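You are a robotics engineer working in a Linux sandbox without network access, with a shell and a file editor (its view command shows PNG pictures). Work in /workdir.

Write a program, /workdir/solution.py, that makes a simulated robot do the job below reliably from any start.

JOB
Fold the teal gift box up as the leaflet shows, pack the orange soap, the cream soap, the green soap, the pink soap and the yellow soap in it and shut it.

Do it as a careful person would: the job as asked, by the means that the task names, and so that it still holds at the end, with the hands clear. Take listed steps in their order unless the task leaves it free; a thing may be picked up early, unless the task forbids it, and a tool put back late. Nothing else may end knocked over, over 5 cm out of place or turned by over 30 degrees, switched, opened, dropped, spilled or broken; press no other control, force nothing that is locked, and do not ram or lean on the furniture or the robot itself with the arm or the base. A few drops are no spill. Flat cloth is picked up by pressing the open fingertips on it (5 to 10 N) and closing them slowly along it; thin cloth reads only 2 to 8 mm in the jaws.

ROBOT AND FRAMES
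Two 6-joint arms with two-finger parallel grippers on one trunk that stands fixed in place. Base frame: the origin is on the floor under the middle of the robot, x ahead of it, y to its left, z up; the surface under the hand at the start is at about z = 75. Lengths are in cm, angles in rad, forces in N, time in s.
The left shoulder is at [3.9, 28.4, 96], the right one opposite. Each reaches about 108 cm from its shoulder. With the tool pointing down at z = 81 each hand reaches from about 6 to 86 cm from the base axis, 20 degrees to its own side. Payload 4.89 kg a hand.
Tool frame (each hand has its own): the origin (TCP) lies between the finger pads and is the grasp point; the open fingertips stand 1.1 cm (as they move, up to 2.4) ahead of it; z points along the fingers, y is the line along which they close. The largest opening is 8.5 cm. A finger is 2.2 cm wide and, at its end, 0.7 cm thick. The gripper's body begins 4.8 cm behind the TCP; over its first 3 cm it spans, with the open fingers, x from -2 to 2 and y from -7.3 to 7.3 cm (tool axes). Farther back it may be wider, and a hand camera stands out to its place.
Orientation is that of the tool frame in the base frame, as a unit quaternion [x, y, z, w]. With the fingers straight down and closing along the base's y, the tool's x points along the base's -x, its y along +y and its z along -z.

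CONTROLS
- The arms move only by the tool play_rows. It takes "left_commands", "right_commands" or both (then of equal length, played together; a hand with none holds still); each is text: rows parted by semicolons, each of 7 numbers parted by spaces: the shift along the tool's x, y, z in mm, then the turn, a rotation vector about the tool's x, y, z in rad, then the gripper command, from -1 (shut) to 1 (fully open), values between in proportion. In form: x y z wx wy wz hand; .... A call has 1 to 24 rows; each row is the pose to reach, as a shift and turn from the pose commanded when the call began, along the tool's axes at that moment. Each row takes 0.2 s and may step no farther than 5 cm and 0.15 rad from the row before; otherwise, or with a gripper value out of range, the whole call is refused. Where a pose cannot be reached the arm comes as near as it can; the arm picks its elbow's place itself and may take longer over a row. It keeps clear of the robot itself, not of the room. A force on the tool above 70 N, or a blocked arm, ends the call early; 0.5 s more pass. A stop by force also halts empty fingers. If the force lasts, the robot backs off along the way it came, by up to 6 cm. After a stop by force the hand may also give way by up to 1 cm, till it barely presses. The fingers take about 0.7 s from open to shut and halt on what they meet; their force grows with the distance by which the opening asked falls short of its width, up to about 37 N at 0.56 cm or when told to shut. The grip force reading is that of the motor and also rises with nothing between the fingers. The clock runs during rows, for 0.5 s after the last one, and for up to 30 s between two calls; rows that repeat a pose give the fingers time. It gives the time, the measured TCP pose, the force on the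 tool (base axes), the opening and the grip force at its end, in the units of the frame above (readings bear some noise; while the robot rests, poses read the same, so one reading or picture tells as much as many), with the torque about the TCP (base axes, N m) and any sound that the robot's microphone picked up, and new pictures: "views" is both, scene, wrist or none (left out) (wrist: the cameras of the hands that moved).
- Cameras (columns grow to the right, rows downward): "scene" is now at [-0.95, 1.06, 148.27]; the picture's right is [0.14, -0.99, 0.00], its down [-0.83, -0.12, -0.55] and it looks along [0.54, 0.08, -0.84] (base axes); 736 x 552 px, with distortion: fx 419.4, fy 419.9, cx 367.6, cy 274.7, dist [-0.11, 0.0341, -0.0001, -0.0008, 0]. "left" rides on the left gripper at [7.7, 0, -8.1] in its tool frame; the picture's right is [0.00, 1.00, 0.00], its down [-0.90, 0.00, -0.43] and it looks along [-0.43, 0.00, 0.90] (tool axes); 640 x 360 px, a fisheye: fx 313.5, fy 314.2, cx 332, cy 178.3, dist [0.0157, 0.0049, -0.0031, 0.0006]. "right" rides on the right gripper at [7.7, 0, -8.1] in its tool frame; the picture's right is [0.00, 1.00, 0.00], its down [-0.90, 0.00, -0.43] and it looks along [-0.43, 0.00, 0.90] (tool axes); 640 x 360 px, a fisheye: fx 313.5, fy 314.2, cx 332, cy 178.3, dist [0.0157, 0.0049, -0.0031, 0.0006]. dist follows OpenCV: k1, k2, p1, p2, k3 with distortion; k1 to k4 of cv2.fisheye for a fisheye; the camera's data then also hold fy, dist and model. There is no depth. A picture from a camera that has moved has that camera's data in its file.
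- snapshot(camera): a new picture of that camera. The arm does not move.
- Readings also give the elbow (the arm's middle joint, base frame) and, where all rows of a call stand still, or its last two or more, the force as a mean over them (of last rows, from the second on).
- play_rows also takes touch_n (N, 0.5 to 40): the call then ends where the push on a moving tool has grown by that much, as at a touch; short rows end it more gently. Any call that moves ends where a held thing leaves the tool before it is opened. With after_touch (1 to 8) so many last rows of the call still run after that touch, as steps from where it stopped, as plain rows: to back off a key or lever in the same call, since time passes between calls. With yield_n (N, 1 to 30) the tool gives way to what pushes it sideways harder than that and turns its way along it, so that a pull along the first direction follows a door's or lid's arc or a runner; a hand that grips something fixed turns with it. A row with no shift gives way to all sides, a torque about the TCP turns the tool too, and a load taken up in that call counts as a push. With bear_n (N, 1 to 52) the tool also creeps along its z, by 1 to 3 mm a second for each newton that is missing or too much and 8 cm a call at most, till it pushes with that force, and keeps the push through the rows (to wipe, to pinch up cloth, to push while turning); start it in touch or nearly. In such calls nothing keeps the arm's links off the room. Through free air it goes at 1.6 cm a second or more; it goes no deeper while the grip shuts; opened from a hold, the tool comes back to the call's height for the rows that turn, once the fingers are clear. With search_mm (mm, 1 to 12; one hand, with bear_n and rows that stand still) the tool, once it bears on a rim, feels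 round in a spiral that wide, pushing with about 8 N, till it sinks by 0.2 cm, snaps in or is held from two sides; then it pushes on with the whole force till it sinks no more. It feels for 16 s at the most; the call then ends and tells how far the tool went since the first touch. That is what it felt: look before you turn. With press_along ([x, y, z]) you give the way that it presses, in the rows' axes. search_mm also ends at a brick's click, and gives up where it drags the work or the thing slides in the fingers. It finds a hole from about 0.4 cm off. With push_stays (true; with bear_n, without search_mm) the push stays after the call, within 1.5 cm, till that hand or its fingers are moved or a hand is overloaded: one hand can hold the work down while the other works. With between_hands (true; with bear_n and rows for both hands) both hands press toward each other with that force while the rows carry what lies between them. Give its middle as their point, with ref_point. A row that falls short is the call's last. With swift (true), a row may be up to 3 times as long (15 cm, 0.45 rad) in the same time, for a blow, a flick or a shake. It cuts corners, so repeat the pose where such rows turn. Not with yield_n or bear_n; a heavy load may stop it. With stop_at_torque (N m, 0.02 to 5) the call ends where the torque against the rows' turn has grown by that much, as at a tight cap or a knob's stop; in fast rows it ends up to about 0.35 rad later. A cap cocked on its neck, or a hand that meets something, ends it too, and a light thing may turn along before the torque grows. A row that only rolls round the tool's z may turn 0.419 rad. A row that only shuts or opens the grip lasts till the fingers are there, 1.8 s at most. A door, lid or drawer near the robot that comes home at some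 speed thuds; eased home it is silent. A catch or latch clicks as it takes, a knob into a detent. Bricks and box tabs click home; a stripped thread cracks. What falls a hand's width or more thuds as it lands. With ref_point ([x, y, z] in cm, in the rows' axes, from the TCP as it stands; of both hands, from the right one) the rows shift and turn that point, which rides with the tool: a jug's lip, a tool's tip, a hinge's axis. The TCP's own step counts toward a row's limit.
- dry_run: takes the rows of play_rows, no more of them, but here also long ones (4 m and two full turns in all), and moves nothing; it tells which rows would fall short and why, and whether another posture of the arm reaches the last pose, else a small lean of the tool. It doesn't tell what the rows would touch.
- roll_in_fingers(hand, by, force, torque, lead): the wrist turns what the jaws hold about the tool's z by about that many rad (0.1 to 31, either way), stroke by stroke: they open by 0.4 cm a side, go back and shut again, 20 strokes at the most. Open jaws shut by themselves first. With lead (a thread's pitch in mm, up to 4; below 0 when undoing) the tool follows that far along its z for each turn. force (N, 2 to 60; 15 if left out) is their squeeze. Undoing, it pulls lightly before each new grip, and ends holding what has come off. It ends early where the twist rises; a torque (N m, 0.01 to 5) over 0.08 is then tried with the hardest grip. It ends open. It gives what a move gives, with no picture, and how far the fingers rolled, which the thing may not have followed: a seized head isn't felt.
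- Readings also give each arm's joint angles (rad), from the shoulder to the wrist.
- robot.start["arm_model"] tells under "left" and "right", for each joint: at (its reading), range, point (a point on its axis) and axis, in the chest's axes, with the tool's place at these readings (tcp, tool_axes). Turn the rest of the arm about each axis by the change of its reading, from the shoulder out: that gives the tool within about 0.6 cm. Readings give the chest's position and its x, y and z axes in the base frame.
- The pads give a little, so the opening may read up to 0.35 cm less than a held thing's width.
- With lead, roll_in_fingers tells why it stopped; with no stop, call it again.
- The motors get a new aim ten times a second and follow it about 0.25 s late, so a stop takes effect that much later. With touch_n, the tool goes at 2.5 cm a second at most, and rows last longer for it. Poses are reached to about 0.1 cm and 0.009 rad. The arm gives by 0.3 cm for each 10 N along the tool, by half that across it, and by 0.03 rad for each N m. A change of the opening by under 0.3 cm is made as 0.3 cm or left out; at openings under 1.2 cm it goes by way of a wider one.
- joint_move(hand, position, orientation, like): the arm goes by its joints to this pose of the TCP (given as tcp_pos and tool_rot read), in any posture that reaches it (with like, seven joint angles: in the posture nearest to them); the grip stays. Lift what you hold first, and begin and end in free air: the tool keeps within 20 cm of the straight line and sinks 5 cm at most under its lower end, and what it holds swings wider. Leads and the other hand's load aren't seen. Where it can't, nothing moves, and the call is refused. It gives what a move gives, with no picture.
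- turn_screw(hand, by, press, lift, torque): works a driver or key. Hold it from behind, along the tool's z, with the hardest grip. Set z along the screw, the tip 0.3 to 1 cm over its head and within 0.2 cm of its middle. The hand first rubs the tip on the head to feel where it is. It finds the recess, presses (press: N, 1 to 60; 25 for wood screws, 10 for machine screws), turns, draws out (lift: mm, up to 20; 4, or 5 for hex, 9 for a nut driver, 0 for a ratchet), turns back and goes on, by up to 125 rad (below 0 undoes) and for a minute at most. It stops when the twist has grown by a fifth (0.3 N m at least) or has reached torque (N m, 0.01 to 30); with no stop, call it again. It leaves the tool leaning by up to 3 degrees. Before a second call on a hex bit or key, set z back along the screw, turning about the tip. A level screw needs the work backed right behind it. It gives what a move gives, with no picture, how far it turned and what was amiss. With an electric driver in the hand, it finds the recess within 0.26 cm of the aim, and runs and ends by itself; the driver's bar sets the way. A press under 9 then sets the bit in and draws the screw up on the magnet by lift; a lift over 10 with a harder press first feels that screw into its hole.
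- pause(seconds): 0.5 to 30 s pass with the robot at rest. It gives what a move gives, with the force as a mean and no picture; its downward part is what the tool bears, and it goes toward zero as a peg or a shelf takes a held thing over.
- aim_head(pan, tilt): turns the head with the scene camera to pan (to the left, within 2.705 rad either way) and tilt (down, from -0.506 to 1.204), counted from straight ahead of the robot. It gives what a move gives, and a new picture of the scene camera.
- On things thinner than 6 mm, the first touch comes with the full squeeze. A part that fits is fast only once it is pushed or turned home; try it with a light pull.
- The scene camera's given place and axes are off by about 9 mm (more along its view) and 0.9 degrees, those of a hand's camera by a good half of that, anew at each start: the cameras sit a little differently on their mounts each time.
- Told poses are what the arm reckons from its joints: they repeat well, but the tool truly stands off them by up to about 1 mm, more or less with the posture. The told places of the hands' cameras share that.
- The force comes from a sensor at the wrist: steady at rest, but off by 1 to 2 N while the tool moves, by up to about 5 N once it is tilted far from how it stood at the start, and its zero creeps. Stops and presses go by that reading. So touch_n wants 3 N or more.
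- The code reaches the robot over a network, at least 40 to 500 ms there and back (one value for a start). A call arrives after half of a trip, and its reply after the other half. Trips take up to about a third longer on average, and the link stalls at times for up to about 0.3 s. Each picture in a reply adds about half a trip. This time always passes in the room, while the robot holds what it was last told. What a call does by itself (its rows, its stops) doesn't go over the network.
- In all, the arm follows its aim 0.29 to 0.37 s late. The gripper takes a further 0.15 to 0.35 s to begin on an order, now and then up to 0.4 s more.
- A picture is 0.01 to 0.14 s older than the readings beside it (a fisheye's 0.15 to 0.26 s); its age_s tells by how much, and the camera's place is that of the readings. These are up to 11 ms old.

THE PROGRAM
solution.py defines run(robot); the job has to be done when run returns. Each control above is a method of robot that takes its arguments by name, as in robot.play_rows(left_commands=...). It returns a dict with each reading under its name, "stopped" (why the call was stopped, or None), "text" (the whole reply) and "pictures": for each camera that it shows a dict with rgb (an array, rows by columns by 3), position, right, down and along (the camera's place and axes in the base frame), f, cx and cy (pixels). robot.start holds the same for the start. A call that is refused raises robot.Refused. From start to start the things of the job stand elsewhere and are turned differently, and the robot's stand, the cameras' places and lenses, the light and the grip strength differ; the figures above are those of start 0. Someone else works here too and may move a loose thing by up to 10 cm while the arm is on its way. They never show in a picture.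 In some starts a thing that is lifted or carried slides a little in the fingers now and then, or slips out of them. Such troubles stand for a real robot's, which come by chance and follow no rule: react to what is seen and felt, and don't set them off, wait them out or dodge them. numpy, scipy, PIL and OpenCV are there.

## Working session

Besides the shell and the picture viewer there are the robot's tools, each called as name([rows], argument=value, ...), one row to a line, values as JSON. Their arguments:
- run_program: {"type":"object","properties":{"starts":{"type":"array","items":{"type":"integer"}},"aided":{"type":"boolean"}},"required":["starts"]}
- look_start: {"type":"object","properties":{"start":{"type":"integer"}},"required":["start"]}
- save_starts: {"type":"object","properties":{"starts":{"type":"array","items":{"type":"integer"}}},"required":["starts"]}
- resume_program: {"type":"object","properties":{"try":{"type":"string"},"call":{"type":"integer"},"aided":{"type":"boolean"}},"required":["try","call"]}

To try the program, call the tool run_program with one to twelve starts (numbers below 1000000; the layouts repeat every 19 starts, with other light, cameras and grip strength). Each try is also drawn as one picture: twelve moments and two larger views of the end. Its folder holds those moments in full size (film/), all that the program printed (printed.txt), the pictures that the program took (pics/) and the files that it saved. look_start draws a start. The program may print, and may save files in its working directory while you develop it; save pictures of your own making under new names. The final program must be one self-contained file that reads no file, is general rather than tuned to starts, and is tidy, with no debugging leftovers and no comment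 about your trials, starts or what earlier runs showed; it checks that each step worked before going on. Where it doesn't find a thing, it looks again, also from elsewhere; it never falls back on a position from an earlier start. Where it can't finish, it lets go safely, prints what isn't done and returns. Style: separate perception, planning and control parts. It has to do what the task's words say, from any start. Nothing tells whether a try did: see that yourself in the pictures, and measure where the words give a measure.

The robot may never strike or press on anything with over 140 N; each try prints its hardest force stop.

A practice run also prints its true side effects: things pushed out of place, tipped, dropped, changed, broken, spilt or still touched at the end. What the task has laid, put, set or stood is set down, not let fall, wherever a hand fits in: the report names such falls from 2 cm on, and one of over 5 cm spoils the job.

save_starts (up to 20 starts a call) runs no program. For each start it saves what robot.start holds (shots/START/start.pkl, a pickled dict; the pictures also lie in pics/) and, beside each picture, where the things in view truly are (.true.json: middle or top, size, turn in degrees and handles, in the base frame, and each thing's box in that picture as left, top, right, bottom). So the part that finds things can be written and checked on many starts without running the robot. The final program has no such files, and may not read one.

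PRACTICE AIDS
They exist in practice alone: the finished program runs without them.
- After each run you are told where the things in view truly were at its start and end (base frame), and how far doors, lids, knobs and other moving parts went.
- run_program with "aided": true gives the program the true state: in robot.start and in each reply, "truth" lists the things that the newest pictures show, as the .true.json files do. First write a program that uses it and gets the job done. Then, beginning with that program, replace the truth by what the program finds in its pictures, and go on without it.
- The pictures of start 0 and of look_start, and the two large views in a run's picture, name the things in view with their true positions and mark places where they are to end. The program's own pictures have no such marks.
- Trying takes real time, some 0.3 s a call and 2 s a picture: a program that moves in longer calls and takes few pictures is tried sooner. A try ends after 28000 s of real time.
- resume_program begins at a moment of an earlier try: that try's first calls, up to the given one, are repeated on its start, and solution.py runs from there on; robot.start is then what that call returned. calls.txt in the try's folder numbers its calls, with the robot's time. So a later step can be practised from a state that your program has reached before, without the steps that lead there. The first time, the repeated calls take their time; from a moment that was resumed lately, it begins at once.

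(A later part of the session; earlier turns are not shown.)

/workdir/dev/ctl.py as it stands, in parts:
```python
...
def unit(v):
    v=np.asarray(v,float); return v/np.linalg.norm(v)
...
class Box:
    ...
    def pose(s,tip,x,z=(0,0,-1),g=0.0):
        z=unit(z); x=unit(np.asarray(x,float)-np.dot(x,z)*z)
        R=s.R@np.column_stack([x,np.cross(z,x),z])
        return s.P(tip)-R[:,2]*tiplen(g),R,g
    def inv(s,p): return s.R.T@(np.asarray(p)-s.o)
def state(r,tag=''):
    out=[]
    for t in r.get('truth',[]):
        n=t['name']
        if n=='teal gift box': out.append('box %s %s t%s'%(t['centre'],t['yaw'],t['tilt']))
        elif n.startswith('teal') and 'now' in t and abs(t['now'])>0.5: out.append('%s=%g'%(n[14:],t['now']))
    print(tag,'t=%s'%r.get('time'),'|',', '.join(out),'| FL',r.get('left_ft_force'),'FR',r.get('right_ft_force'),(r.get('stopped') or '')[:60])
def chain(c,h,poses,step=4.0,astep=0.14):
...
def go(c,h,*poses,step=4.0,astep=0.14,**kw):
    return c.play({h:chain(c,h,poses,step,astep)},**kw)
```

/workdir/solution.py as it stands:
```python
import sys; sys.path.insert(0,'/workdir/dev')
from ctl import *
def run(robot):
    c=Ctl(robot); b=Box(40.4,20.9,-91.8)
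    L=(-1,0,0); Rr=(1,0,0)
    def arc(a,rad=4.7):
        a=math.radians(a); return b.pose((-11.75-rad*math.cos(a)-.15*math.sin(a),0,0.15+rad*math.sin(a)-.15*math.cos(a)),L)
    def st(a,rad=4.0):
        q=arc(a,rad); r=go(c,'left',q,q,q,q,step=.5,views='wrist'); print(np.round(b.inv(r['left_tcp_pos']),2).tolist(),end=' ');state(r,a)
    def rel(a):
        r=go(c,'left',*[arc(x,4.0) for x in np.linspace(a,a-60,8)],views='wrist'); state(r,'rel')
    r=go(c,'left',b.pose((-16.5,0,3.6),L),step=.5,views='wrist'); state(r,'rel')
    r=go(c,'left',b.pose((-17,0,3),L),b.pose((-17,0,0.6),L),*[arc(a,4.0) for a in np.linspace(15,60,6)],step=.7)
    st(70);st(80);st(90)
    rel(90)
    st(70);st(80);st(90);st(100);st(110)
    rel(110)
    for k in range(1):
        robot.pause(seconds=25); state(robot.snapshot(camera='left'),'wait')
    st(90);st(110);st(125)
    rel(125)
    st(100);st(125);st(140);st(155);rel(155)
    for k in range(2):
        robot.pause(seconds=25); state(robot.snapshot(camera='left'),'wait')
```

resume_program(try="runs/007_start17", call=16, aided=true)

```text
start 17: the program ran to its end; ended at 154 s after 27 calls; force stops 0; side effects: soap box is still touched; soap box left side is still touched; picture: runs/009_start17/film.png
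truly, at the start (base frame, cm): teal gift box middle [40.3, 21.0, 75.1], turned -92.0 degrees; orange soap middle [43.5, -5.3, 76.8], turned -113.0 degrees; teal gift box inside top [40.5, 21.0, 75.3], turned -92.0 degrees; cream soap middle [42.7, -16.1, 76.8], turned -120.0 degrees; green soap middle [50.7, -8.9, 76.8], turned -118.0 degrees; pink soap middle [49.9, -19.6, 76.8], turned -111.0 degrees; yellow soap middle [57.9, -12.4, 76.8], turned -115.0 degrees; clothes peg jaw middle [57.1, -47.8, 86.0], turned to -0.0 degrees (shut 0.0, open 18.0); clothes peg middle [58.2, -47.8, 86.0], turned -89.0 degrees; clothes peg middle [54.3, -47.9, 86.0], turned -91.0 degrees; clothes peg jaw middle [53.3, -48.0, 86.0], turned to -0.0 degrees (shut 0.0, open 18.0); clothes peg middle [49.9, -47.9, 86.0], turned -92.0 degrees; clothes peg jaw middle [48.8, -47.9, 86.0], turned to -0.0 degrees (shut 0.0, open 18.0); teal gift box lid middle [60.9, 20.4, 75.1], turned to 0.0 degrees (shut 90.0, open 0.0); teal gift box lid flap middle [70.5, 20.0, 75.1], turned to 0.0 degrees (shut 90.0, open 0.0); clothes peg middle [46.1, -47.9, 86.0], turned -89.0 degrees
truly, at the end (base frame, cm): teal gift box middle [40.5, 21.0, 75.1], turned -92.0 degrees; orange soap middle [43.5, -5.3, 76.8], turned -113.0 degrees; teal gift box inside top [40.7, 21.0, 75.3], turned -92.0 degrees; cream soap middle [42.7, -16.1, 76.8], turned -120.0 degrees; green soap middle [50.7, -8.9, 76.8], turned -118.0 degrees; pink soap middle [49.9, -19.6, 76.8], turned -111.0 degrees; yellow soap middle [57.9, -12.4, 76.8], turned -115.0 degrees; teal gift box left side middle [40.8, 31.2, 77.5], turned to 102.8 degrees (shut 90.0, open 0.0); teal gift box right side middle [40.1, 8.0, 75.2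], turned to 0.0 degrees (shut 90.0, open 0.0); teal gift box left front ear middle [30.4, 32.8, 77.8], turned to -28.0 degrees (shut 90.0, open 0.0); teal gift box left back ear middle [51.0, 32.1, 77.8], turned to -28.0 degrees (shut 90.0, open 0.0); teal gift box front wall middle [29.9, 21.4, 75.2], turned to 0.0 degrees (shut 90.0, open 0.0); teal gift box back wall middle [51.1, 20.7, 75.1], turned to 0.0 degrees (shut 90.0, open 0.0); teal gift box wall top middle [27.2, 21.4, 75.2], turned to -0.0 degrees (shut 90.0, open 0.0); teal gift box right back ear middle [50.6, 7.7, 75.2], turned to 0.0 degrees (shut 90.0, open 0.0); teal gift box right front ear middle [29.4, 8.3, 75.2], turned to 0.0 degrees (shut 90.0, open 0.0)
truly, parts that move: clothes peg jaw turns from 0 (shut) to 18 (open) degrees: -0 at the start, -0 to -0 on the way, -0 at the end; clothes peg jaw turns from 0 (shut) to 18 (open) degrees: -0 at the start, -0 to -0 on the way, -0 at the end; clothes peg jaw turns from 0 (shut) to 18 (open) degrees: -0 at the start, -0 to -0 on the way, -0 at the end; teal gift box lid turns from 90 (shut) to 0 (open) degrees: 0 at the start, 0 to 0 on the way, 0 at the end; teal gift box lid flap turns from 90 (shut) to 0 (open) degrees: 0 at the start, 0 to 0 on the way, 0 at the end; teal gift box left side turns from 90 (shut) to 0 (open) degrees: 52.9 at the start, 24.2 to 155.1 on the way, 102.8 at the end; teal gift box right side turns from 90 (shut) to 0 (open) degrees: 0 at the start, 0 to 0 on the way, 0 at the end; teal gift box front wall turns from 90 (shut) to 0 (open) degrees: 0 at the start, 0 to 0 on the way, 0 at the end
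2 | box [40.4, 20.9, 75.1] -92.0 t0, left side=94.1 | FL [-1.4, 4.2, -1.8] FR [-4.2, -8.5, 27.4] 
rel t=44.6 | box [40.4, 20.9, 75.1] -92.0 t0, left side=50.9 | FL [-0.5, 0.3, 0.3] FR [-3.9, -7.6, 27.1] 
[-13.01, -0.07, 6.0] 70 t=47.2 | box [40.4, 20.9, 75.1] -92.0 t0, left side=77 | FL [-0.5, 1.8, -0.1] FR [-4.0, -7.5, 27.2] 
[-12.3, -0.07, 6.19] 80 t=49.0 | box [40.4, 20.9, 75.1] -92.0 t0, left side=85.7 | FL [-0.2, 2.4, -1.3] FR [-4.0, -7.5, 27.3] 
[-11.62, -0.04, 6.28] 90 t=50.8 | box [40.4, 20.9, 75.1] -92.0 t0, left side=94.6 | FL [0.2, 4.2, -1.7] FR [-4.1, -7.4, 27.4] 
[-10.94, -0.03, 6.22] 100 t=52.6 | box [40.4, 20.9, 75.1] -92.0 t0, left side=105 | FL [0.4, 4.8, -1.2] FR [-3.8, -7.5, 27.1] 
[-10.2, -0.04, 6.1] 110 t=54.4 | box [40.4, 20.9, 75.1] -92.0 t0, left side=115.7 | FL [-0.1, 4.7, -0.2] FR [-3.8, -7.2, 27.4] 
rel t=56.8 | box [40.4, 20.9, 75.1] -92.0 t0, left side=63.2 | FL [-0.4, 0.4, -0.1] FR [-3.6, -7.0, 27.2] 
wait t=None | box [40.5, 21.0, 75.1] -92.0 t0, left side=63.7 | FL None FR None 
[-11.59, -0.06, 6.31] 90 t=85.2 | box [40.5, 21.0, 75.1] -92.0 t0, left side=96.8 | FL [0.0, 3.0, 0.1] FR [-2.8, -5.0, 26.6] 
[-10.24, -0.12, 6.11] 110 t=87.2 | box [40.5, 21.0, 75.1] -92.0 t0, left side=116.5 | FL [0.4, 3.8, 0.2] FR [-2.7, -5.0, 26.7] 
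[-9.36, -0.1, 5.72] 125 t=89.2 | box [40.5, 21.0, 75.1] -92.0 t0, left side=130.2 | FL [-0.4, 3.5, 0.8] FR [-2.6, -4.7, 26.8] 
rel t=91.6 | box [40.5, 21.0, 75.1] -92.0 t0, left side=75.5 | FL [-0.4, 0.2, 0.5] FR [-2.5, -5.0, 26.5] 
[-10.9, -0.06, 6.25] 100 t=94.0 | box [40.5, 21.0, 75.1] -92.0 t0, left side=107 | FL [-0.4, 2.9, -0.1] FR [-2.2, -4.8, 26.6] 
[-9.25, -0.06, 5.71] 125 t=96.2 | box [40.5, 21.0, 75.1] -92.0 t0, left side=131.2 | FL [-1.3, 3.2, 1.7] FR [-2.5, -4.4, 26.5] 
[-8.62, -0.04, 5.16] 140 t=98.2 | box [40.5, 21.0, 75.1] -92.0 t0, left side=142.2, left back ear=-16.1, left front ear=-16.1 | FL [-0.8, 9.0, 5.1] FR [-2.4, -4.8, 26.6] 
[-8.06, -0.03, 4.42] 155 t=100.2 | box [40.5, 21.0, 75.1] -92.0 t0, left side=155.1, left front ear=-58.1, left back ear=-58.1 | FL [-1.4, 9.8, 6.8] FR [-2.2, -4.8, 26.8] 
rel t=102.6 | box [40.5, 21.0, 75.1] -92.0 t0, left side=102.2, left front ear=-28, left back ear=-28 | FL [-0.5, 0.3, 0.1] FR [-1.8, -4.7, 26.1] 
wait t=None | box [40.5, 21.0, 75.1] -92.0 t0, left side=102.5, left front ear=-28, left back ear=-28 | FL None FR None 
wait t=None | box [40.5, 21.0, 75.1] -92.0 t0, left side=102.8, left front ear=-28, left back ear=-28 | FL None FR None
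```

run_program(starts=[17], aided=true)

```text
start 17: the program ran to its end; ended at 83 s after 43 calls; force stops 0; side effects: soap box is still touched; picture: runs/010_start17/film.png
truly, at the start (base frame, cm): teal gift box middle [40.3, 21.0, 75.1], turned -92.0 degrees; orange soap middle [43.5, -5.3, 76.8], turned -113.0 degrees; teal gift box inside top [40.5, 21.0, 75.3], turned -92.0 degrees; cream soap middle [42.7, -16.1, 76.8], turned -120.0 degrees; green soap middle [50.7, -8.9, 76.8], turned -118.0 degrees; pink soap middle [49.9, -19.6, 76.8], turned -111.0 degrees; yellow soap middle [57.9, -12.4, 76.8], turned -115.0 degrees; clothes peg jaw middle [57.1, -47.8, 86.0], turned to -0.0 degrees (shut 0.0, open 18.0); clothes peg middle [58.2, -47.8, 86.0], turned -89.0 degrees; clothes peg middle [54.3, -47.9, 86.0], turned -91.0 degrees; clothes peg jaw middle [53.3, -48.0, 86.0], turned to -0.0 degrees (shut 0.0, open 18.0); clothes peg middle [49.9, -47.9, 86.0], turned -92.0 degrees; clothes peg jaw middle [48.8, -47.9, 86.0], turned to -0.0 degrees (shut 0.0, open 18.0); teal gift box lid middle [60.9, 20.4, 75.1], turned to 0.0 degrees (shut 90.0, open 0.0); teal gift box lid flap middle [70.5, 20.0, 75.1], turned to 0.0 degrees (shut 90.0, open 0.0); clothes peg middle [46.1, -47.9, 86.0], turned -89.0 degrees
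truly, at the end (base frame, cm): teal gift box middle [40.5, 21.1, 75.1], turned -92.0 degrees; orange soap middle [43.5, -5.3, 76.8], turned -113.0 degrees; teal gift box inside top [40.6, 21.1, 75.3], turned -92.0 degrees; cream soap middle [42.7, -16.1, 76.8], turned -120.0 degrees; green soap middle [50.7, -8.9, 76.8], turned -118.0 degrees; pink soap middle [49.9, -19.6, 76.8], turned -111.0 degrees; yellow soap middle [57.9, -12.4, 76.8], turned -115.0 degrees; teal gift box right side middle [40.1, 8.2, 75.8], turned to 16.8 degrees (shut 90.0, open 0.0); teal gift box front wall middle [29.9, 21.5, 75.2], turned to 0.0 degrees (shut 90.0, open 0.0); teal gift box back wall middle [51.0, 20.8, 75.1], turned to 0.0 degrees (shut 90.0, open 0.0); teal gift box left back ear middle [51.4, 33.8, 75.9], turned to 0.0 degrees (shut 90.0, open 0.0); teal gift box right front ear middle [29.3, 8.5, 75.8], turned to -0.7 degrees (shut 90.0, open 0.0); teal gift box right back ear middle [50.6, 7.9, 75.8], turned to 0.0 degrees (shut 90.0, open 0.0); teal gift box wall top middle [27.2, 21.6, 75.2], turned to -0.0 degrees (shut 90.0, open 0.0); teal gift box left side middle [40.9, 34.1, 75.9], turned to 17.4 degrees (shut 90.0, open 0.0); teal gift box inner wall middle [24.5, 21.6, 75.2], turned to -0.0 degrees (shut 90.0, open 0.0)
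truly, parts that move: clothes peg jaw turns from 0 (shut) to 18 (open) degrees: -0 at the start, -0 to -0 on the way, -0 at the end; clothes peg jaw turns from 0 (shut) to 18 (open) degrees: -0 at the start, -0 to -0 on the way, -0 at the end; clothes peg jaw turns from 0 (shut) to 18 (open) degrees: -0 at the start, -0 to -0 on the way, -0 at the end; teal gift box lid turns from 90 (shut) to 0 (open) degrees: 0 at the start, 0 to 0 on the way, -0 at the end; teal gift box lid flap turns from 90 (shut) to 0 (open) degrees: 0 at the start, 0 to 0 on the way, 0 at the end; teal gift box left side turns from 90 (shut) to 0 (open) degrees: 0 at the start, 0 to 17.4 on the way, 17.4 at the end; teal gift box left back ear turns from 90 (shut) to 0 (open) degrees: 0 at the start, 0 to 0 on the way, 0 at the end; teal gift box left front ear turns from 90 (shut) to 0 (open) degrees: -0 at the start, -0 to -0 on the way, 0 at the end
[4] hold FL [-0.6, -0.3, 0.3] FR [-4.2, -5.4, 20.7] ["right joints allow a turn about the tool's z of: [3.665, -2.269]"]
[6] push FL [-1.4, 14.8, 2.5] FR [-3.1, -5.9, 20.5] ["left joints allow a turn about the tool's z of: [1.222, -4.887]"]
[7] folded FL [-0.3, 0.2, 0.3] FR [-2.8, -6.2, 20.5] ["left joints allow a turn about the tool's z of: [1.396, -4.538]"]
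[10] LS t=None | box [40.4, 21.0, 75.1] -92.0 t0, LS=17.4 | FL None FR None 
[14] hold FL [-5.5, 2.1, 24.1] FR [-0.7, 0.2, -0.6] ["left joints allow a turn about the tool's z of: [1.571, -4.538]"]
[16] push FL [-4.4, 3.8, 23.2] FR [-2.6, -14.7, 5.1] ["right joints allow a turn about the tool's z of: [3.84, -2.094]"]
[17] folded FL [-4.2, 5.0, 23.5] FR [-0.4, -0.1, -0.3] ["right joints allow a turn about the tool's z of: [3.665, -2.269]"]
[20] RS t=None | box [40.4, 21.1, 75.1] -92.0 t0, LS=17.4, RS=16.9 | FL None FR None 
[22] ear FL [-4.3, 5.3, 23.4] FR [-0.5, 0.2, -0.5] ["right joints allow a turn about the tool's z of: [3.665, -2.269]"]
[26] ear FL [-3.2, 2.6, 22.9] FR [-0.5, 0.7, -0.2] ["right joints allow a turn about the tool's z of: [3.84, -2.269]"]
[29] ears t=None | box [40.5, 21.1, 75.1] -92.0 t0, LS=17.4, RS=16.8 | FL None FR None 
[33] hold FL [-0.2, 0.2, 0.1] FR [-4.4, -5.4, 20.3] ["right joints allow a turn about the tool's z of: [3.665, -2.269]"]
[35] ear FL [-0.2, 0.2, 0.5] FR [-4.1, -4.7, 20.4] ["left hand out of reach, approached as far as the arm can: row 2 (row 2: the arm would meet the robot's body; short by 0.9 cm and 0.0 rad)", "left joints allow a turn about the tool's z of: [1.047, -4.887]"]
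[39] ear FL [0.1, 0.0, -0.1] FR [-3.5, -4.2, 20.3] ["left joints allow a turn about the tool's z of: [1.222, -4.712]"]
[42] ears t=None | box [40.5, 21.1, 75.1] -92.0 t0, RS=16.8, RF=-0.7, LS=17.4 | FL None FR None 
[43] ears t=None | box [40.5, 21.1, 75.1] -92.0 t0, RS=16.8, RF=-0.7, LS=17.4 | FL None FR None
```

```bash
cd /workdir; python3 - <<'EOF'
s=open('dev/exp.py').read()
a=s.index("    def fold("); e=s.index("    def ear(")
s=s[:a]+'''    def fold(s,h,hinge,d,L,top,push=.55,r=4.0,back=60):
        b=s.b;c=s.c; d=np.array(d,float); H=np.array([*hinge,.15])
        def edge(a,extra=0,drop=0):
            p=H+d*(1.1+(L+extra)*math.cos(rad(a))+.15*math.sin(rad(a)))+Z*((L+extra)*math.sin(rad(a))-.15*math.cos(rad(a))-.06)
            p[2]=max(p[2]-drop,-.06 if not drop else .15)
            return b.pose(p,d)
        def face(a): return b.pose(H+d*(1.1+r*math.cos(rad(a))+.15*math.sin(rad(a)))+Z*(r*math.sin(rad(a))-.15*math.cos(rad(a))),d)
        p,R,g=edge(0,.7)
        go(c,h,(p+Z*9,R,g),(p+Z*1,R,g)); 
        go(c,h,edge(0,.7),edge(0,-push),edge(0,-push),step=.3); s.f('push')
        go(c,h,*[edge(a,-push) for a in np.arange(3,55,3)]); s.f('lifted')
        go(c,h,*[edge(a,-push*(a-20)/34) for a in np.arange(50,19,-10)],edge(20,1),edge(0,.7,1),*[edge(a,0,1.2) for a in np.arange(20,81,10)],*[face(a) for a in np.linspace(95,top,6)],step=1); s.f('folded')
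        go(c,h,*[face(a) for a in np.linspace(top,top-back-8,8)])
'''+s[e:]
s=s.replace("if ':' not in l[:40] or","if (':' not in l[:40] and 'joints allow' not in l) or")
s+='''
def truebox(r):
    t=[t for t in r['truth'] if t['name']=='teal gift box'][0]
    return Box(t['centre'][0],t['centre'][1],t['yaw'])
'''
open('dev/exp.py','w').write(s)
s=open('solution.py').read()
s=s.replace("Box(40.33,21.0,-91.8)","truebox(robot.start)")
open('solution.py','w').write(s)
EOF
```

```text
(no output)
```

run_program(starts=[4], aided=true)

```text
start 4: the program ran to its end; ended at 95 s after 45 calls; force stops 0; side effects: soap box is still touched; picture: runs/011_start4/film.png
truly, at the start (base frame, cm): teal gift box middle [47.3, 5.0, 75.1], turned -92.0 degrees; orange soap middle [43.2, -36.1, 76.8], turned 4.0 degrees; teal gift box inside top [47.4, 4.9, 75.3], turned -92.0 degrees; cream soap middle [53.1, -32.0, 76.8], turned -3.0 degrees; green soap middle [43.1, -28.1, 76.8], turned -1.0 degrees; pink soap middle [53.0, -24.0, 76.8], turned 6.0 degrees; yellow soap middle [43.0, -20.1, 76.8], turned 2.0 degrees; clothes peg jaw middle [63.3, -57.9, 86.0], turned to -0.0 degrees (shut 0.0, open 18.0); clothes peg middle [59.9, -57.9, 86.0], turned -92.0 degrees; clothes peg jaw middle [58.9, -57.9, 86.0], turned to -0.0 degrees (shut 0.0, open 18.0); clothes peg middle [64.4, -57.9, 86.0], turned -91.0 degrees; clothes peg jaw middle [67.2, -57.8, 86.0], turned to -0.0 degrees (shut 0.0, open 18.0); clothes peg middle [56.1, -57.9, 86.0], turned -89.0 degrees; clothes peg middle [68.2, -57.7, 86.0], turned -89.0 degrees; clothes peg jaw middle [55.0, -57.9, 86.0], turned to -0.0 degrees (shut 0.0, open 18.0); clothes peg middle [59.3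, -66.5, 86.0], turned -93.0 degrees
truly, at the end (base frame, cm): teal gift box middle [47.4, 5.0, 75.1], turned -92.0 degrees; orange soap middle [43.2, -36.1, 76.8], turned 4.0 degrees; teal gift box inside top [47.6, 5.0, 75.3], turned -92.0 degrees; cream soap middle [53.1, -32.0, 76.8], turned -3.0 degrees; green soap middle [43.1, -28.1, 76.8], turned -1.0 degrees; pink soap middle [53.0, -24.0, 76.8], turned 6.0 degrees; yellow soap middle [43.0, -20.1, 76.8], turned 2.0 degrees; teal gift box right side middle [46.9, -8.1, 75.2], turned to 0.0 degrees (shut 90.0, open 0.0); teal gift box left back ear middle [58.5, 17.6, 75.2], turned to 0.0 degrees (shut 90.0, open 0.0); teal gift box back wall middle [58.0, 4.5, 75.1], turned to 0.0 degrees (shut 90.0, open 0.0); teal gift box front wall middle [36.9, 5.4, 75.2], turned to 0.0 degrees (shut 90.0, open 0.0); teal gift box right back ear middle [57.4, -8.5, 75.2], turned to 0.0 degrees (shut 90.0, open 0.0); teal gift box wall top middle [34.1, 5.5, 75.2], turned to -0.0 degrees (shut 90.0, open 0.0); teal gift box right front ear middle [36.1, -7.6, 75.2], turned to 0.0 degrees (shut 90.0, open 0.0); teal gift box left side middle [48.0, 18.0, 75.2], turned to 0.9 degrees (shut 90.0, open 0.0); teal gift box left lid wing middle [68.9, 16.1, 75.2], turned to 0.0 degrees (shut 90.0, open 0.0)
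truly, parts that move: clothes peg jaw turns from 0 (shut) to 18 (open) degrees: -0 at the start, -0 to -0 on the way, -0 at the end; clothes peg jaw turns from 0 (shut) to 18 (open) degrees: -0 at the start, -0 to -0 on the way, -0 at the end; clothes peg jaw turns from 0 (shut) to 18 (open) degrees: -0 at the start, -0 to -0 on the way, -0 at the end; clothes peg jaw turns from 0 (shut) to 18 (open) degrees: -0 at the start, -0 to -0 on the way, -0 at the end; teal gift box left side turns from 90 (shut) to 0 (open) degrees: 0 at the start, 0 to 0.9 on the way, 0.9 at the end; teal gift box right side turns from 90 (shut) to 0 (open) degrees: 0 at the start, 0 to 0 on the way, 0 at the end; teal gift box back wall turns from 90 (shut) to 0 (open) degrees: -0 at the start, -0 to -0 on the way, 0 at the end; teal gift box front wall turns from 90 (shut) to 0 (open) degrees: -0 at the start, -0 to -0 on the way, 0 at the end
[4] hold FL [0.3, -0.7, 0.3] FR [-5.1, -3.8, 22.6] []
[6] push FL [0.2, 15.9, 4.4] FR [-4.9, -4.9, 22.4] []
[7] lifted FL [0.1, 0.2, 0.0] FR [-4.2, -5.4, 22.3] []
[8] folded FL [0.3, 0.1, 0.8] FR [-3.9, -4.7, 22.2] []
[11] LS t=None | box [47.3, 4.8, 75.1] -92.0 t0, LS=0.9 | FL None FR None 
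[15] hold FL [-5.6, 3.4, 24.1] FR [-0.1, 0.0, -0.2] []
[17] push FL [-4.5, 6.3, 23.3] FR [-0.7, -13.8, 4.1] []
[18] lifted FL [-4.4, 5.6, 23.2] FR [-0.4, 0.2, -0.6] []
[19] folded FL [-4.1, 4.8, 23.5] FR [-0.2, -0.2, -0.1] []
[22] RS t=None | box [47.4, 5.0, 75.1] -92.0 t0, LS=0.9 | FL None FR None 
[24] ear FL [-3.7, 4.3, 23.5] FR [-0.3, 0.5, 0.0] []
[28] ear FL [-3.2, 4.2, 22.6] FR [-0.2, 0.4, -0.2] []
[31] ears t=None | box [47.4, 5.0, 75.1] -92.0 t0, LS=0.9 | FL None FR None 
[35] hold FL [-0.1, -0.3, 0.2] FR [-5.0, -3.3, 22.6] []
[37] ear FL [-0.1, -0.3, 0.0] FR [-4.8, -3.4, 22.8] []
[41] ear FL [0.5, -0.4, -0.2] FR [-4.0, -2.8, 22.2] []
[44] ears t=None | box [47.4, 5.0, 75.1] -92.0 t0, LS=0.9 | FL None FR None 
[45] ears t=None | box [47.4, 5.0, 75.1] -92.0 t0, LS=0.9 | FL None FR None
```

```bash
cd /workdir; dev/rs.sh 011_start4 6; python3 - <<'EOF'
s=open('dev/exp.py').read()
s=s.replace("""        go(c,h,*[edge(a,-push) for a in np.arange(3,55,3)]); s.f('lifted')""","""        if getattr(s,'dbg',0):
            print(np.round(b.inv(c.last[h+'_tcp_pos']),2).tolist(),c.last[h+'_tool_rot'],c.last[h+'_moment'])
            for a in (0,1,2,3,4,6,9,12,16):
                q=edge(a,-push); r=go(c,h,q,q,q,views='wrist'); print(np.round(b.inv(r[h+'_tcp_pos']),2).tolist(),end=' '); state(r,a)
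            raise SystemExit
        go(c,h,*[edge(a,-push) for a in np.arange(3,55,3)]); s.f('lifted')""")
open('dev/exp.py','w').write(s)
s=open('solution.py').read()
s=s.replace("c=x.c\n","c=x.c; x.dbg=1\n").replace("    finally:","    except SystemExit: pass\n    finally:")
open('solution.py','w').write(s)
EOF
```

```text
(no output)
```

resume_program(try="runs/011_start4", call=6, aided=true)

```text
start 4: the program ran to its end; ended at 28 s after 9 calls; force stops 0; side effects: soap box is still touched; soap box left side is still touched; picture: runs/012_start4/film.png
truly, at the start (base frame, cm): teal gift box middle [47.3, 5.0, 75.1], turned -92.0 degrees; orange soap middle [43.2, -36.1, 76.8], turned 4.0 degrees; teal gift box inside top [47.4, 4.9, 75.3], turned -92.0 degrees; cream soap middle [53.1, -32.0, 76.8], turned -3.0 degrees; green soap middle [43.1, -28.1, 76.8], turned -1.0 degrees; pink soap middle [53.0, -24.0, 76.8], turned 6.0 degrees; yellow soap middle [43.0, -20.1, 76.8], turned 2.0 degrees; clothes peg jaw middle [63.3, -57.9, 86.0], turned to -0.0 degrees (shut 0.0, open 18.0); clothes peg middle [59.9, -57.9, 86.0], turned -92.0 degrees; clothes peg jaw middle [58.9, -57.9, 86.0], turned to -0.0 degrees (shut 0.0, open 18.0); clothes peg middle [64.4, -57.9, 86.0], turned -91.0 degrees; clothes peg jaw middle [67.2, -57.8, 86.0], turned to -0.0 degrees (shut 0.0, open 18.0); clothes peg middle [56.1, -57.9, 86.0], turned -89.0 degrees; clothes peg middle [68.2, -57.7, 86.0], turned -89.0 degrees; clothes peg jaw middle [55.0, -57.9, 86.0], turned to -0.0 degrees (shut 0.0, open 18.0); clothes peg middle [59.3, -66.5, 86.0], turned -93.0 degrees
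truly, at the end (base frame, cm): teal gift box middle [47.3, 4.9, 75.1], turned -92.0 degrees; orange soap middle [43.2, -36.1, 76.8], turned 4.0 degrees; teal gift box inside top [47.5, 4.9, 75.3], turned -92.0 degrees; cream soap middle [53.1, -32.0, 76.8], turned -3.0 degrees; green soap middle [43.1, -28.1, 76.8], turned -1.0 degrees; pink soap middle [53.0, -24.0, 76.8], turned 6.0 degrees; yellow soap middle [43.0, -20.1, 76.8], turned 2.0 degrees; teal gift box left side middle [47.9, 17.9, 75.7], turned to 12.4 degrees (shut 90.0, open 0.0); teal gift box right side middle [46.8, -8.2, 75.1], turned to 0.0 degrees (shut 90.0, open 0.0); teal gift box left front ear middle [37.1, 18.3, 75.7], turned to 0.0 degrees (shut 90.0, open 0.0); teal gift box back wall middle [57.9, 4.4, 75.1], turned to 0.0 degrees (shut 90.0, open 0.0); teal gift box left back ear middle [58.4, 17.4, 75.7], turned to 0.0 degrees (shut 90.0, open 0.0); teal gift box front wall middle [36.7, 5.3, 75.2], turned to 0.0 degrees (shut 90.0, open 0.0); teal gift box right back ear middle [57.3, -8.6, 75.1], turned to 0.0 degrees (shut 90.0, open 0.0); teal gift box wall top middle [34.0, 5.4, 75.2], turned to -0.0 degrees (shut 90.0, open 0.0); teal gift box right front ear middle [36.0, -7.7, 75.2], turned to -0.0 degrees (shut 90.0, open 0.0)
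truly, parts that move: clothes peg jaw turns from 0 (shut) to 18 (open) degrees: -0 at the start, -0 to -0 on the way, -0 at the end; clothes peg jaw turns from 0 (shut) to 18 (open) degrees: -0 at the start, -0 to -0 on the way, -0 at the end; clothes peg jaw turns from 0 (shut) to 18 (open) degrees: -0 at the start, -0 to -0 on the way, -0 at the end; clothes peg jaw turns from 0 (shut) to 18 (open) degrees: -0 at the start, -0 to -0 on the way, -0 at the end; teal gift box left side turns from 90 (shut) to 0 (open) degrees: 0 at the start, 0 to 12.4 on the way, 12.4 at the end; teal gift box right side turns from 90 (shut) to 0 (open) degrees: 0 at the start, 0 to 0 on the way, 0 at the end; teal gift box back wall turns from 90 (shut) to 0 (open) degrees: -0 at the start, -0 to -0 on the way, 0 at the end; teal gift box front wall turns from 90 (shut) to 0 (open) degrees: -0 at the start, -0 to -0 on the way, 0 at the end
[4] hold FL [0.3, -0.7, 0.3] FR [-5.1, -3.8, 22.6] []
==== resumed after call 6
[6] push FL [0.2, 15.9, 4.4] FR [-4.9, -4.9, 22.4] []
[-16.42, -0.0, 2.39] [0.721, 0.693, 0.005, -0.005] [0.29, 0.08, -0.01]
[-16.42, 0.01, 2.41] 0 t=15.9 | box [47.3, 4.9, 75.1] -92.0 t0 | FL [0.0, 15.7, 4.3] FR [-4.7, -5.1, 22.4] 
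[-16.42, 0.01, 2.41] 1 t=17.4 | box [47.3, 4.9, 75.1] -92.0 t0 | FL [-0.3, 14.1, 1.3] FR [-4.5, -5.6, 22.1] 
[-16.41, 0.02, 2.41] 2 t=18.8 | box [47.3, 4.9, 75.1] -92.0 t0 | FL [0.3, 14.0, 1.3] FR [-4.5, -5.6, 22.5] 
[-16.4, 0.03, 2.45] 3 t=20.2 | box [47.3, 4.9, 75.1] -92.0 t0, LS=0.6 | FL [0.4, 14.0, -0.1] FR [-4.5, -6.3, 22.6] 
[-16.38, -0.0, 2.58] 4 t=21.7 | box [47.3, 4.9, 75.1] -92.0 t0, LS=2.2 | FL [2.3, 12.8, -0.5] FR [-4.7, -6.1, 22.6] 
[-16.38, -0.0, 2.7] 6 t=23.1 | box [47.3, 4.9, 75.1] -92.0 t0, LS=3.7 | FL [2.7, 12.7, -0.7] FR [-4.5, -6.4, 22.6] 
[-16.35, 0.02, 2.89] 9 t=24.6 | box [47.3, 4.9, 75.1] -92.0 t0, LS=6 | FL [2.3, 12.3, -1.2] FR [-4.5, -6.3, 22.7] 
[-16.3, 0.0, 3.13] 12 t=26.0 | box [47.3, 4.9, 75.1] -92.0 t0, LS=8.8 | FL [2.2, 11.7, -1.5] FR [-4.4, -6.5, 22.6] 
[-16.26, -0.01, 3.42] 16 t=27.4 | box [47.3, 4.9, 75.1] -92.0 t0, LS=12.4 | FL [2.0, 12.0, -1.6] FR [-4.4, -6.7, 22.8]
```

```bash
cd /workdir; cp solution.py dev/seq1.py; cat > solution.py <<'EOF'
import sys; sys.path.insert(0,'/workdir/dev')
from exp import *
from replay import Rec
def run(robot):
    robot=Rec(robot)
    try: main(robot)
    except SystemExit: pass
    finally: robot.save()
def main(robot):
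    b=truebox(robot.start); x=X(robot,b); c=x.c
    L=(-1,0,0); Rr=(1,0,0)
    go(c,'left',b.pose((-17.5,0,15),L)); go(c,'right',b.pose((4,0,15),Rr))
    x.hold('right',4,0,Rr,depth=1.1)
    h='left'; d=np.array(L,float); H=np.array([-10.65,0,.15]); Ln=4.8
    def edge(a,extra=0,z0=-.06):
        return b.pose(H+d*(1.1+(Ln+extra)*math.cos(rad(a))+.15*math.sin(rad(a)))+Z*((Ln+extra)*math.sin(rad(a))-.15*math.cos(rad(a))+z0),d)
    p,R,g=edge(0,.7); go(c,h,(p+Z*9,R,g),(p+Z*1,R,g))
    for push,z0,step in [(.55,-.06,3),(.55,-.06,1),(.55,.1,3),(.55,.1,1),(.55,.1,2),(.3,.05,1),(.3,.05,3),(.8,.15,3),(.55,-.06,.5)]:
        go(c,h,edge(0,.7,1),edge(0,.7,0),edge(0,-push/2,z0/2),edge(0,-push,z0),edge(0,-push,z0),step=.3); r=c.last; print(push,z0,step,np.round(b.inv(r[h+'_tcp_pos']),2).tolist(),r['left_ft_force'])
        r=go(c,h,*[edge(a,-push,z0) for a in np.arange(step,9.1,step)],views='wrist'); print('    ',np.round(b.inv(r[h+'_tcp_pos']),2).tolist(),end=' '); state(r)
        go(c,h,edge(9,.7,z0),step=.5)
EOF
```

```text
(no output)
```

run_program(starts=[4], aided=true)

```text
start 4: the program ran to its end; ended at 71 s after 32 calls; force stops 0; side effects: soap box is still touched; picture: runs/013_start4/film.png
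truly, at the start (base frame, cm): teal gift box middle [47.3, 5.0, 75.1], turned -92.0 degrees; orange soap middle [43.2, -36.1, 76.8], turned 4.0 degrees; teal gift box inside top [47.4, 4.9, 75.3], turned -92.0 degrees; cream soap middle [53.1, -32.0, 76.8], turned -3.0 degrees; green soap middle [43.1, -28.1, 76.8], turned -1.0 degrees; pink soap middle [53.0, -24.0, 76.8], turned 6.0 degrees; yellow soap middle [43.0, -20.1, 76.8], turned 2.0 degrees; clothes peg jaw middle [63.3, -57.9, 86.0], turned to -0.0 degrees (shut 0.0, open 18.0); clothes peg middle [59.9, -57.9, 86.0], turned -92.0 degrees; clothes peg jaw middle [58.9, -57.9, 86.0], turned to -0.0 degrees (shut 0.0, open 18.0); clothes peg middle [64.4, -57.9, 86.0], turned -91.0 degrees; clothes peg jaw middle [67.2, -57.8, 86.0], turned to -0.0 degrees (shut 0.0, open 18.0); clothes peg middle [56.1, -57.9, 86.0], turned -89.0 degrees; clothes peg middle [68.2, -57.7, 86.0], turned -89.0 degrees; clothes peg jaw middle [55.0, -57.9, 86.0], turned to -0.0 degrees (shut 0.0, open 18.0); clothes peg middle [59.3, -66.5, 86.0], turned -93.0 degrees
truly, at the end (base frame, cm): teal gift box middle [47.4, 4.8, 75.1], turned -92.0 degrees; orange soap middle [43.2, -36.1, 76.8], turned 4.0 degrees; teal gift box inside top [47.6, 4.8, 75.3], turned -92.0 degrees; cream soap middle [53.1, -32.0, 76.8], turned -3.0 degrees; green soap middle [43.1, -28.1, 76.8], turned -1.0 degrees; pink soap middle [53.0, -24.0, 76.8], turned 6.0 degrees; yellow soap middle [43.0, -20.1, 76.8], turned 2.0 degrees; teal gift box left side middle [47.9, 17.8, 75.2], turned to 0.8 degrees (shut 90.0, open 0.0); teal gift box right side middle [46.8, -8.3, 75.2], turned to 0.0 degrees (shut 90.0, open 0.0); teal gift box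 back wall middle [58.0, 4.3, 75.1], turned to 0.0 degrees (shut 90.0, open 0.0); teal gift box front wall middle [36.8, 5.2, 75.2], turned to 0.0 degrees (shut 90.0, open 0.0); teal gift box left front ear middle [37.2, 18.3, 75.2], turned to 0.0 degrees (shut 90.0, open 0.0); teal gift box left back ear middle [58.5, 17.4, 75.2], turned to 0.0 degrees (shut 90.0, open 0.0); teal gift box right back ear middle [57.3, -8.7, 75.2], turned to 0.0 degrees (shut 90.0, open 0.0); teal gift box wall top middle [34.1, 5.3, 75.2], turned to -0.0 degrees (shut 90.0, open 0.0); teal gift box right front ear middle [36.1, -7.8, 75.2], turned to 0.0 degrees (shut 90.0, open 0.0)
truly, parts that move: clothes peg jaw turns from 0 (shut) to 18 (open) degrees: -0 at the start, -0 to -0 on the way, -0 at the end; clothes peg jaw turns from 0 (shut) to 18 (open) degrees: -0 at the start, -0 to -0 on the way, -0 at the end; clothes peg jaw turns from 0 (shut) to 18 (open) degrees: -0 at the start, -0 to -0 on the way, -0 at the end; clothes peg jaw turns from 0 (shut) to 18 (open) degrees: -0 at the start, -0 to -0 on the way, -0 at the end; teal gift box left side turns from 90 (shut) to 0 (open) degrees: 0 at the start, 0 to 8.1 on the way, 0.8 at the end; teal gift box right side turns from 90 (shut) to 0 (open) degrees: 0 at the start, 0 to 0 on the way, 0 at the end; teal gift box back wall turns from 90 (shut) to 0 (open) degrees: -0 at the start, -0 to -0 on the way, 0 at the end; teal gift box front wall turns from 90 (shut) to 0 (open) degrees: -0 at the start, -0 to -0 on the way, 0 at the end
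[4] hold FL [0.4, -0.4, 0.5] FR [-6.2, -4.5, 27.1] []
0.55 -0.06 3 [-16.45, 0.04, 2.39] [-0.5, 16.3, 4.1]
     [-16.41, 0.04, 2.97]  t=16.1 | box [47.3, 4.9, 75.1] -92.0 t0, LS=6.5 | FL [0.0, 15.3, -0.8] FR [-5.5, -5.6, 27.1] 
0.55 -0.06 1 [-16.45, -0.02, 2.4] [-0.2, 16.9, 2.9]
     [-16.39, 0.02, 2.97]  t=23.0 | box [47.3, 4.9, 75.1] -92.0 t0, LS=7.2 | FL [0.2, 15.3, -1.1] FR [-5.1, -6.1, 26.9] 
0.55 0.1 3 [-16.42, -0.02, 2.47] [0.2, 16.2, 0.8]
     [-16.36, -0.02, 3.09]  t=28.8 | box [47.3, 4.9, 75.1] -92.0 t0, LS=8 | FL [0.1, 14.9, -1.1] FR [-5.0, -5.9, 27.0] 
0.55 0.1 1 [-16.44, -0.04, 2.47] [-0.1, 13.2, 1.0]
     [-16.34, -0.03, 3.11]  t=35.8 | box [47.3, 4.9, 75.1] -92.0 t0, LS=8 | FL [-0.5, 12.8, -1.2] FR [-4.2, -6.2, 27.1] 
0.55 0.1 2 [-16.42, -0.02, 2.49] [0.0, 16.1, 0.9]
     [-16.36, -0.0, 3.07]  t=41.7 | box [47.4, 4.9, 75.1] -93.0 t0, LS=7.2 | FL [-0.9, 12.5, -0.9] FR [-4.1, -6.3, 27.0] 
0.3 0.05 1 [-16.44, -0.04, 2.51] [0.5, 7.3, 0.4]
     [-16.16, -0.04, 3.17]  t=48.6 | box [47.4, 4.9, 75.1] -92.0 t0 | FL [0.3, 0.2, 0.2] FR [-3.9, -5.2, 27.0] 
0.3 0.05 3 [-16.44, 0.02, 2.51] [0.3, 7.1, 0.4]
     [-16.36, 0.02, 3.11]  t=54.2 | box [47.4, 4.9, 75.1] -92.0 t0, LS=7.8 | FL [0.5, 6.9, -1.9] FR [-3.7, -5.7, 26.8] 
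0.8 0.15 3 [-16.24, -0.01, 2.62] [1.3, 16.9, 0.0]
     [-16.19, -0.02, 3.17]  t=60.2 | box [47.4, 4.8, 75.1] -92.0 t0, LS=8.1 | FL [-0.1, 16.4, -1.2] FR [-3.8, -7.9, 27.1] 
0.55 -0.06 0.5 [-16.29, -0.03, 2.42] [-1.7, 10.5, 1.0]
     [-16.24, -0.02, 3.01]  t=69.1 | box [47.4, 4.8, 75.1] -92.0 t0, LS=6.8 | FL [0.6, 9.0, -1.5] FR [-3.4, -7.2, 27.3]
```

```bash
cd /workdir; cat > solution.py <<'EOF'
import sys; sys.path.insert(0,'/workdir/dev')
from exp import *
from replay import Rec
def run(robot):
    robot=Rec(robot)
    try: main(robot)
    except SystemExit: pass
    finally: robot.save()
def main(robot):
    b=truebox(robot.start); x=X(robot,b); c=x.c
    L=(-1,0,0); Rr=(1,0,0)
    go(c,'left',b.pose((-17.5,0,15),L)); go(c,'right',b.pose((4,0,15),Rr))
    x.hold('right',4,0,Rr,depth=1.5)
    h='left'; d=np.array(L,float); H=np.array([-10.65,0,.15]); Ln=4.8
    def pt(a,extra,z0): return H+d*((Ln+extra)*math.cos(rad(a))+.15*math.sin(rad(a)))+Z*((Ln+extra)*math.sin(rad(a))-.15*math.cos(rad(a))+z0)
    def edgex(a,extra=0,z0=-.06): return b.pose(pt(a,extra,z0)+d*1.1,d)
    def edgep(a,extra=0,z0=-.06):
        z=unit(-Z-d*.06); y=unit(-d+Z*.06)
        return b.pose(pt(a,extra,z0+.05)+y*4.25,(0,-1,0),z,8.5)
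    for edge,push in [(edgex,.35),(edgep,.35),(edgep,.55)]:
        go(c,h,edge(0,.7,4)); go(c,h,edge(0,.7,1),edge(0,.7,0),edge(0,-push/2,0),edge(0,-push,.05),edge(0,-push,.05),step=.3); r=c.last; print(push,np.round(b.inv(r[h+'_tcp_pos']),2).tolist(),r['left_ft_force'])
        for a in (3,6,8,10,12,14,17):
            q=edge(a,-push,.05); r=go(c,h,q,q,q,views='wrist'); print('    ',np.round(b.inv(r[h+'_tcp_pos']),2).tolist(),end=' '); state(r)
        go(c,h,edge(9,.7,0),step=.5)
EOF
```

```text
(no output)
```

run_program(starts=[4], aided=true)

```text
start 4: the program ran to its end; ended at 64 s after 34 calls; force stops 0; side effects: soap box is still touched; picture: runs/014_start4/film.png
truly, at the start (base frame, cm): teal gift box middle [47.3, 5.0, 75.1], turned -92.0 degrees; orange soap middle [43.2, -36.1, 76.8], turned 4.0 degrees; teal gift box inside top [47.4, 4.9, 75.3], turned -92.0 degrees; cream soap middle [53.1, -32.0, 76.8], turned -3.0 degrees; green soap middle [43.1, -28.1, 76.8], turned -1.0 degrees; pink soap middle [53.0, -24.0, 76.8], turned 6.0 degrees; yellow soap middle [43.0, -20.1, 76.8], turned 2.0 degrees; clothes peg jaw middle [63.3, -57.9, 86.0], turned to -0.0 degrees (shut 0.0, open 18.0); clothes peg middle [59.9, -57.9, 86.0], turned -92.0 degrees; clothes peg jaw middle [58.9, -57.9, 86.0], turned to -0.0 degrees (shut 0.0, open 18.0); clothes peg middle [64.4, -57.9, 86.0], turned -91.0 degrees; clothes peg jaw middle [67.2, -57.8, 86.0], turned to -0.0 degrees (shut 0.0, open 18.0); clothes peg middle [56.1, -57.9, 86.0], turned -89.0 degrees; clothes peg middle [68.2, -57.7, 86.0], turned -89.0 degrees; clothes peg jaw middle [55.0, -57.9, 86.0], turned to -0.0 degrees (shut 0.0, open 18.0); clothes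 peg middle [59.3, -66.5, 86.0], turned -93.0 degrees
truly, at the end (base frame, cm): teal gift box middle [47.4, 5.0, 75.1], turned -92.0 degrees; orange soap middle [43.2, -36.1, 76.8], turned 4.0 degrees; teal gift box inside top [47.5, 4.9, 75.3], turned -92.0 degrees; cream soap middle [53.1, -32.0, 76.8], turned -3.0 degrees; green soap middle [43.1, -28.1, 76.8], turned -1.0 degrees; pink soap middle [53.0, -24.0, 76.8], turned 6.0 degrees; yellow soap middle [43.0, -20.1, 76.8], turned 2.0 degrees; teal gift box left side middle [47.9, 18.0, 75.2], turned to 0.4 degrees (shut 90.0, open 0.0); teal gift box right side middle [46.8, -8.1, 75.1], turned to 0.0 degrees (shut 90.0, open 0.0); teal gift box left front ear middle [37.2, 18.4, 75.2], turned to 0.0 degrees (shut 90.0, open 0.0); teal gift box left back ear middle [58.4, 17.6, 75.2], turned to 0.0 degrees (shut 90.0, open 0.0); teal gift box back wall middle [57.9, 4.5, 75.1], turned to 0.0 degrees (shut 90.0, open 0.0); teal gift box front wall middle [36.8, 5.4, 75.2], turned to 0.0 degrees (shut 90.0, open 0.0); teal gift box right back ear middle [57.4, -8.5, 75.2], turned to 0.0 degrees (shut 90.0, open 0.0); teal gift box wall top middle [34.1, 5.5, 75.2], turned to -0.0 degrees (shut 90.0, open 0.0); teal gift box right front ear middle [36.1, -7.6, 75.2], turned to -0.0 degrees (shut 90.0, open 0.0)
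truly, parts that move: clothes peg jaw turns from 0 (shut) to 18 (open) degrees: -0 at the start, -0 to -0 on the way, -0 at the end; clothes peg jaw turns from 0 (shut) to 18 (open) degrees: -0 at the start, -0 to -0 on the way, -0 at the end; clothes peg jaw turns from 0 (shut) to 18 (open) degrees: -0 at the start, -0 to -0 on the way, -0 at the end; clothes peg jaw turns from 0 (shut) to 18 (open) degrees: -0 at the start, -0 to -0 on the way, -0 at the end; teal gift box left side turns from 90 (shut) to 0 (open) degrees: 0 at the start, 0 to 15.2 on the way, 0.4 at the end; teal gift box right side turns from 90 (shut) to 0 (open) degrees: 0 at the start, 0 to 0 on the way, 0 at the end; teal gift box back wall turns from 90 (shut) to 0 (open) degrees: -0 at the start, -0 to -0 on the way, 0 at the end; teal gift box front wall turns from 90 (shut) to 0 (open) degrees: -0 at the start, -0 to -0 on the way, 0 at the end
0.7] FR [-7.3, -5.9, 35.0] 
     [-16.46, -0.03, 2.83]  t=19.1 | box [47.3, 5.0, 75.1] -92.0 t0, LS=4.5 | FL [2.4, 9.6, -1.0] FR [-7.3, -5.8, 34.8] 
     [-16.41, -0.03, 3.02]  t=20.6 | box [47.3, 5.0, 75.1] -92.0 t0, LS=6.4 | FL [2.3, 9.0, -1.6] FR [-7.3, -5.9, 34.9] 
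     [-16.42, -0.03, 3.14]  t=22.0 | box [47.3, 5.0, 75.1] -92.0 t0, LS=8.2 | FL [2.1, 9.2, -2.0] FR [-7.1, -6.0, 34.9] 
     [-16.39, -0.04, 3.28]  t=23.4 | box [47.3, 5.0, 75.1] -92.0 t0, LS=9.8 | FL [1.8, 9.1, -2.0] FR [-7.0, -5.9, 34.7] 
     [-16.04, -0.02, 3.53]  t=24.9 | box [47.3, 5.0, 75.1] -92.0 t0 | FL [0.0, 0.4, 0.0] FR [-6.9, -5.4, 34.4] 
     [-16.03, 0.0, 3.79]  t=26.3 | box [47.3, 5.0, 75.1] -92.0 t0 | FL [-0.3, -0.2, -0.2] FR [-6.9, -5.8, 34.8] 
0.35 [-11.2, -0.02, 1.39] [0.6, 10.8, 0.5]
     [-11.18, -0.03, 1.6]  t=36.8 | box [47.3, 5.0, 75.1] -92.0 t0, LS=2.8 | FL [0.9, 10.7, -0.2] FR [-6.0, -5.5, 34.4] 
     [-11.16, -0.02, 1.84]  t=38.2 | box [47.3, 5.0, 75.1] -92.0 t0, LS=5.6 | FL [0.4, 7.9, -0.9] FR [-5.9, -5.3, 34.5] 
     [-11.15, -0.01, 1.97]  t=39.7 | box [47.3, 5.0, 75.1] -92.0 t0, LS=7.4 | FL [0.1, 7.6, -1.3] FR [-5.8, -5.2, 34.4] 
     [-11.11, -0.01, 2.12]  t=41.1 | box [47.3, 5.0, 75.1] -92.0 t0, LS=9.1 | FL [0.0, 7.7, -1.8] FR [-6.0, -5.3, 34.5] 
     [-11.09, -0.01, 2.27]  t=42.5 | box [47.3, 5.0, 75.1] -92.0 t0, LS=10.8 | FL [0.5, 7.4, -2.1] FR [-5.9, -5.2, 34.6] 
     [-11.04, 0.0, 2.42]  t=44.0 | box [47.3, 5.0, 75.1] -92.0 t0, LS=12 | FL [0.5, 6.8, -2.0] FR [-5.7, -5.3, 34.5] 
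     [-10.69, -0.03, 2.75]  t=45.4 | box [47.3, 5.0, 75.1] -92.0 t0 | FL [0.3, 0.1, 0.2] FR [-5.7, -4.8, 34.6] 
0.55 [-11.17, 0.0, 1.37] [0.2, 16.5, 0.8]
     [-11.14, 0.01, 1.56]  t=54.0 | box [47.4, 5.0, 75.1] -92.0 t0, LS=2.7 | FL [2.0, 13.4, 0.3] FR [-5.2, -5.5, 34.5] 
     [-11.1, 0.0, 1.84]  t=55.4 | box [47.4, 5.0, 75.1] -92.0 t0, LS=5.7 | FL [1.8, 13.5, -0.5] FR [-5.2, -5.4, 34.5] 
     [-11.09, 0.01, 1.9]  t=56.8 | box [47.4, 5.0, 75.1] -92.0 t0, LS=6.7 | FL [1.6, 13.4, -0.4] FR [-5.0, -5.8, 34.6] 
     [-11.07, -0.01, 2.1]  t=58.2 | box [47.4, 5.0, 75.1] -92.0 t0, LS=8.9 | FL [1.8, 12.9, -0.6] FR [-4.9, -5.8, 34.7] 
     [-11.01, 0.01, 2.26]  t=59.7 | box [47.4, 5.0, 75.1] -92.0 t0, LS=11 | FL [2.0, 12.6, -1.1] FR [-5.0, -5.9, 34.4] 
     [-11.0, -0.0, 2.33]  t=61.1 | box [47.4, 5.0, 75.1] -92.0 t0, LS=12 | FL [2.2, 12.9, -0.7] FR [-4.9, -6.0, 34.5] 
     [-10.93, -0.01, 2.64]  t=62.5 | box [47.4, 5.0, 75.1] -92.0 t0, LS=15.2 | FL [2.4, 11.7, -1.4] FR [-5.1, -6.0, 34.5]
```

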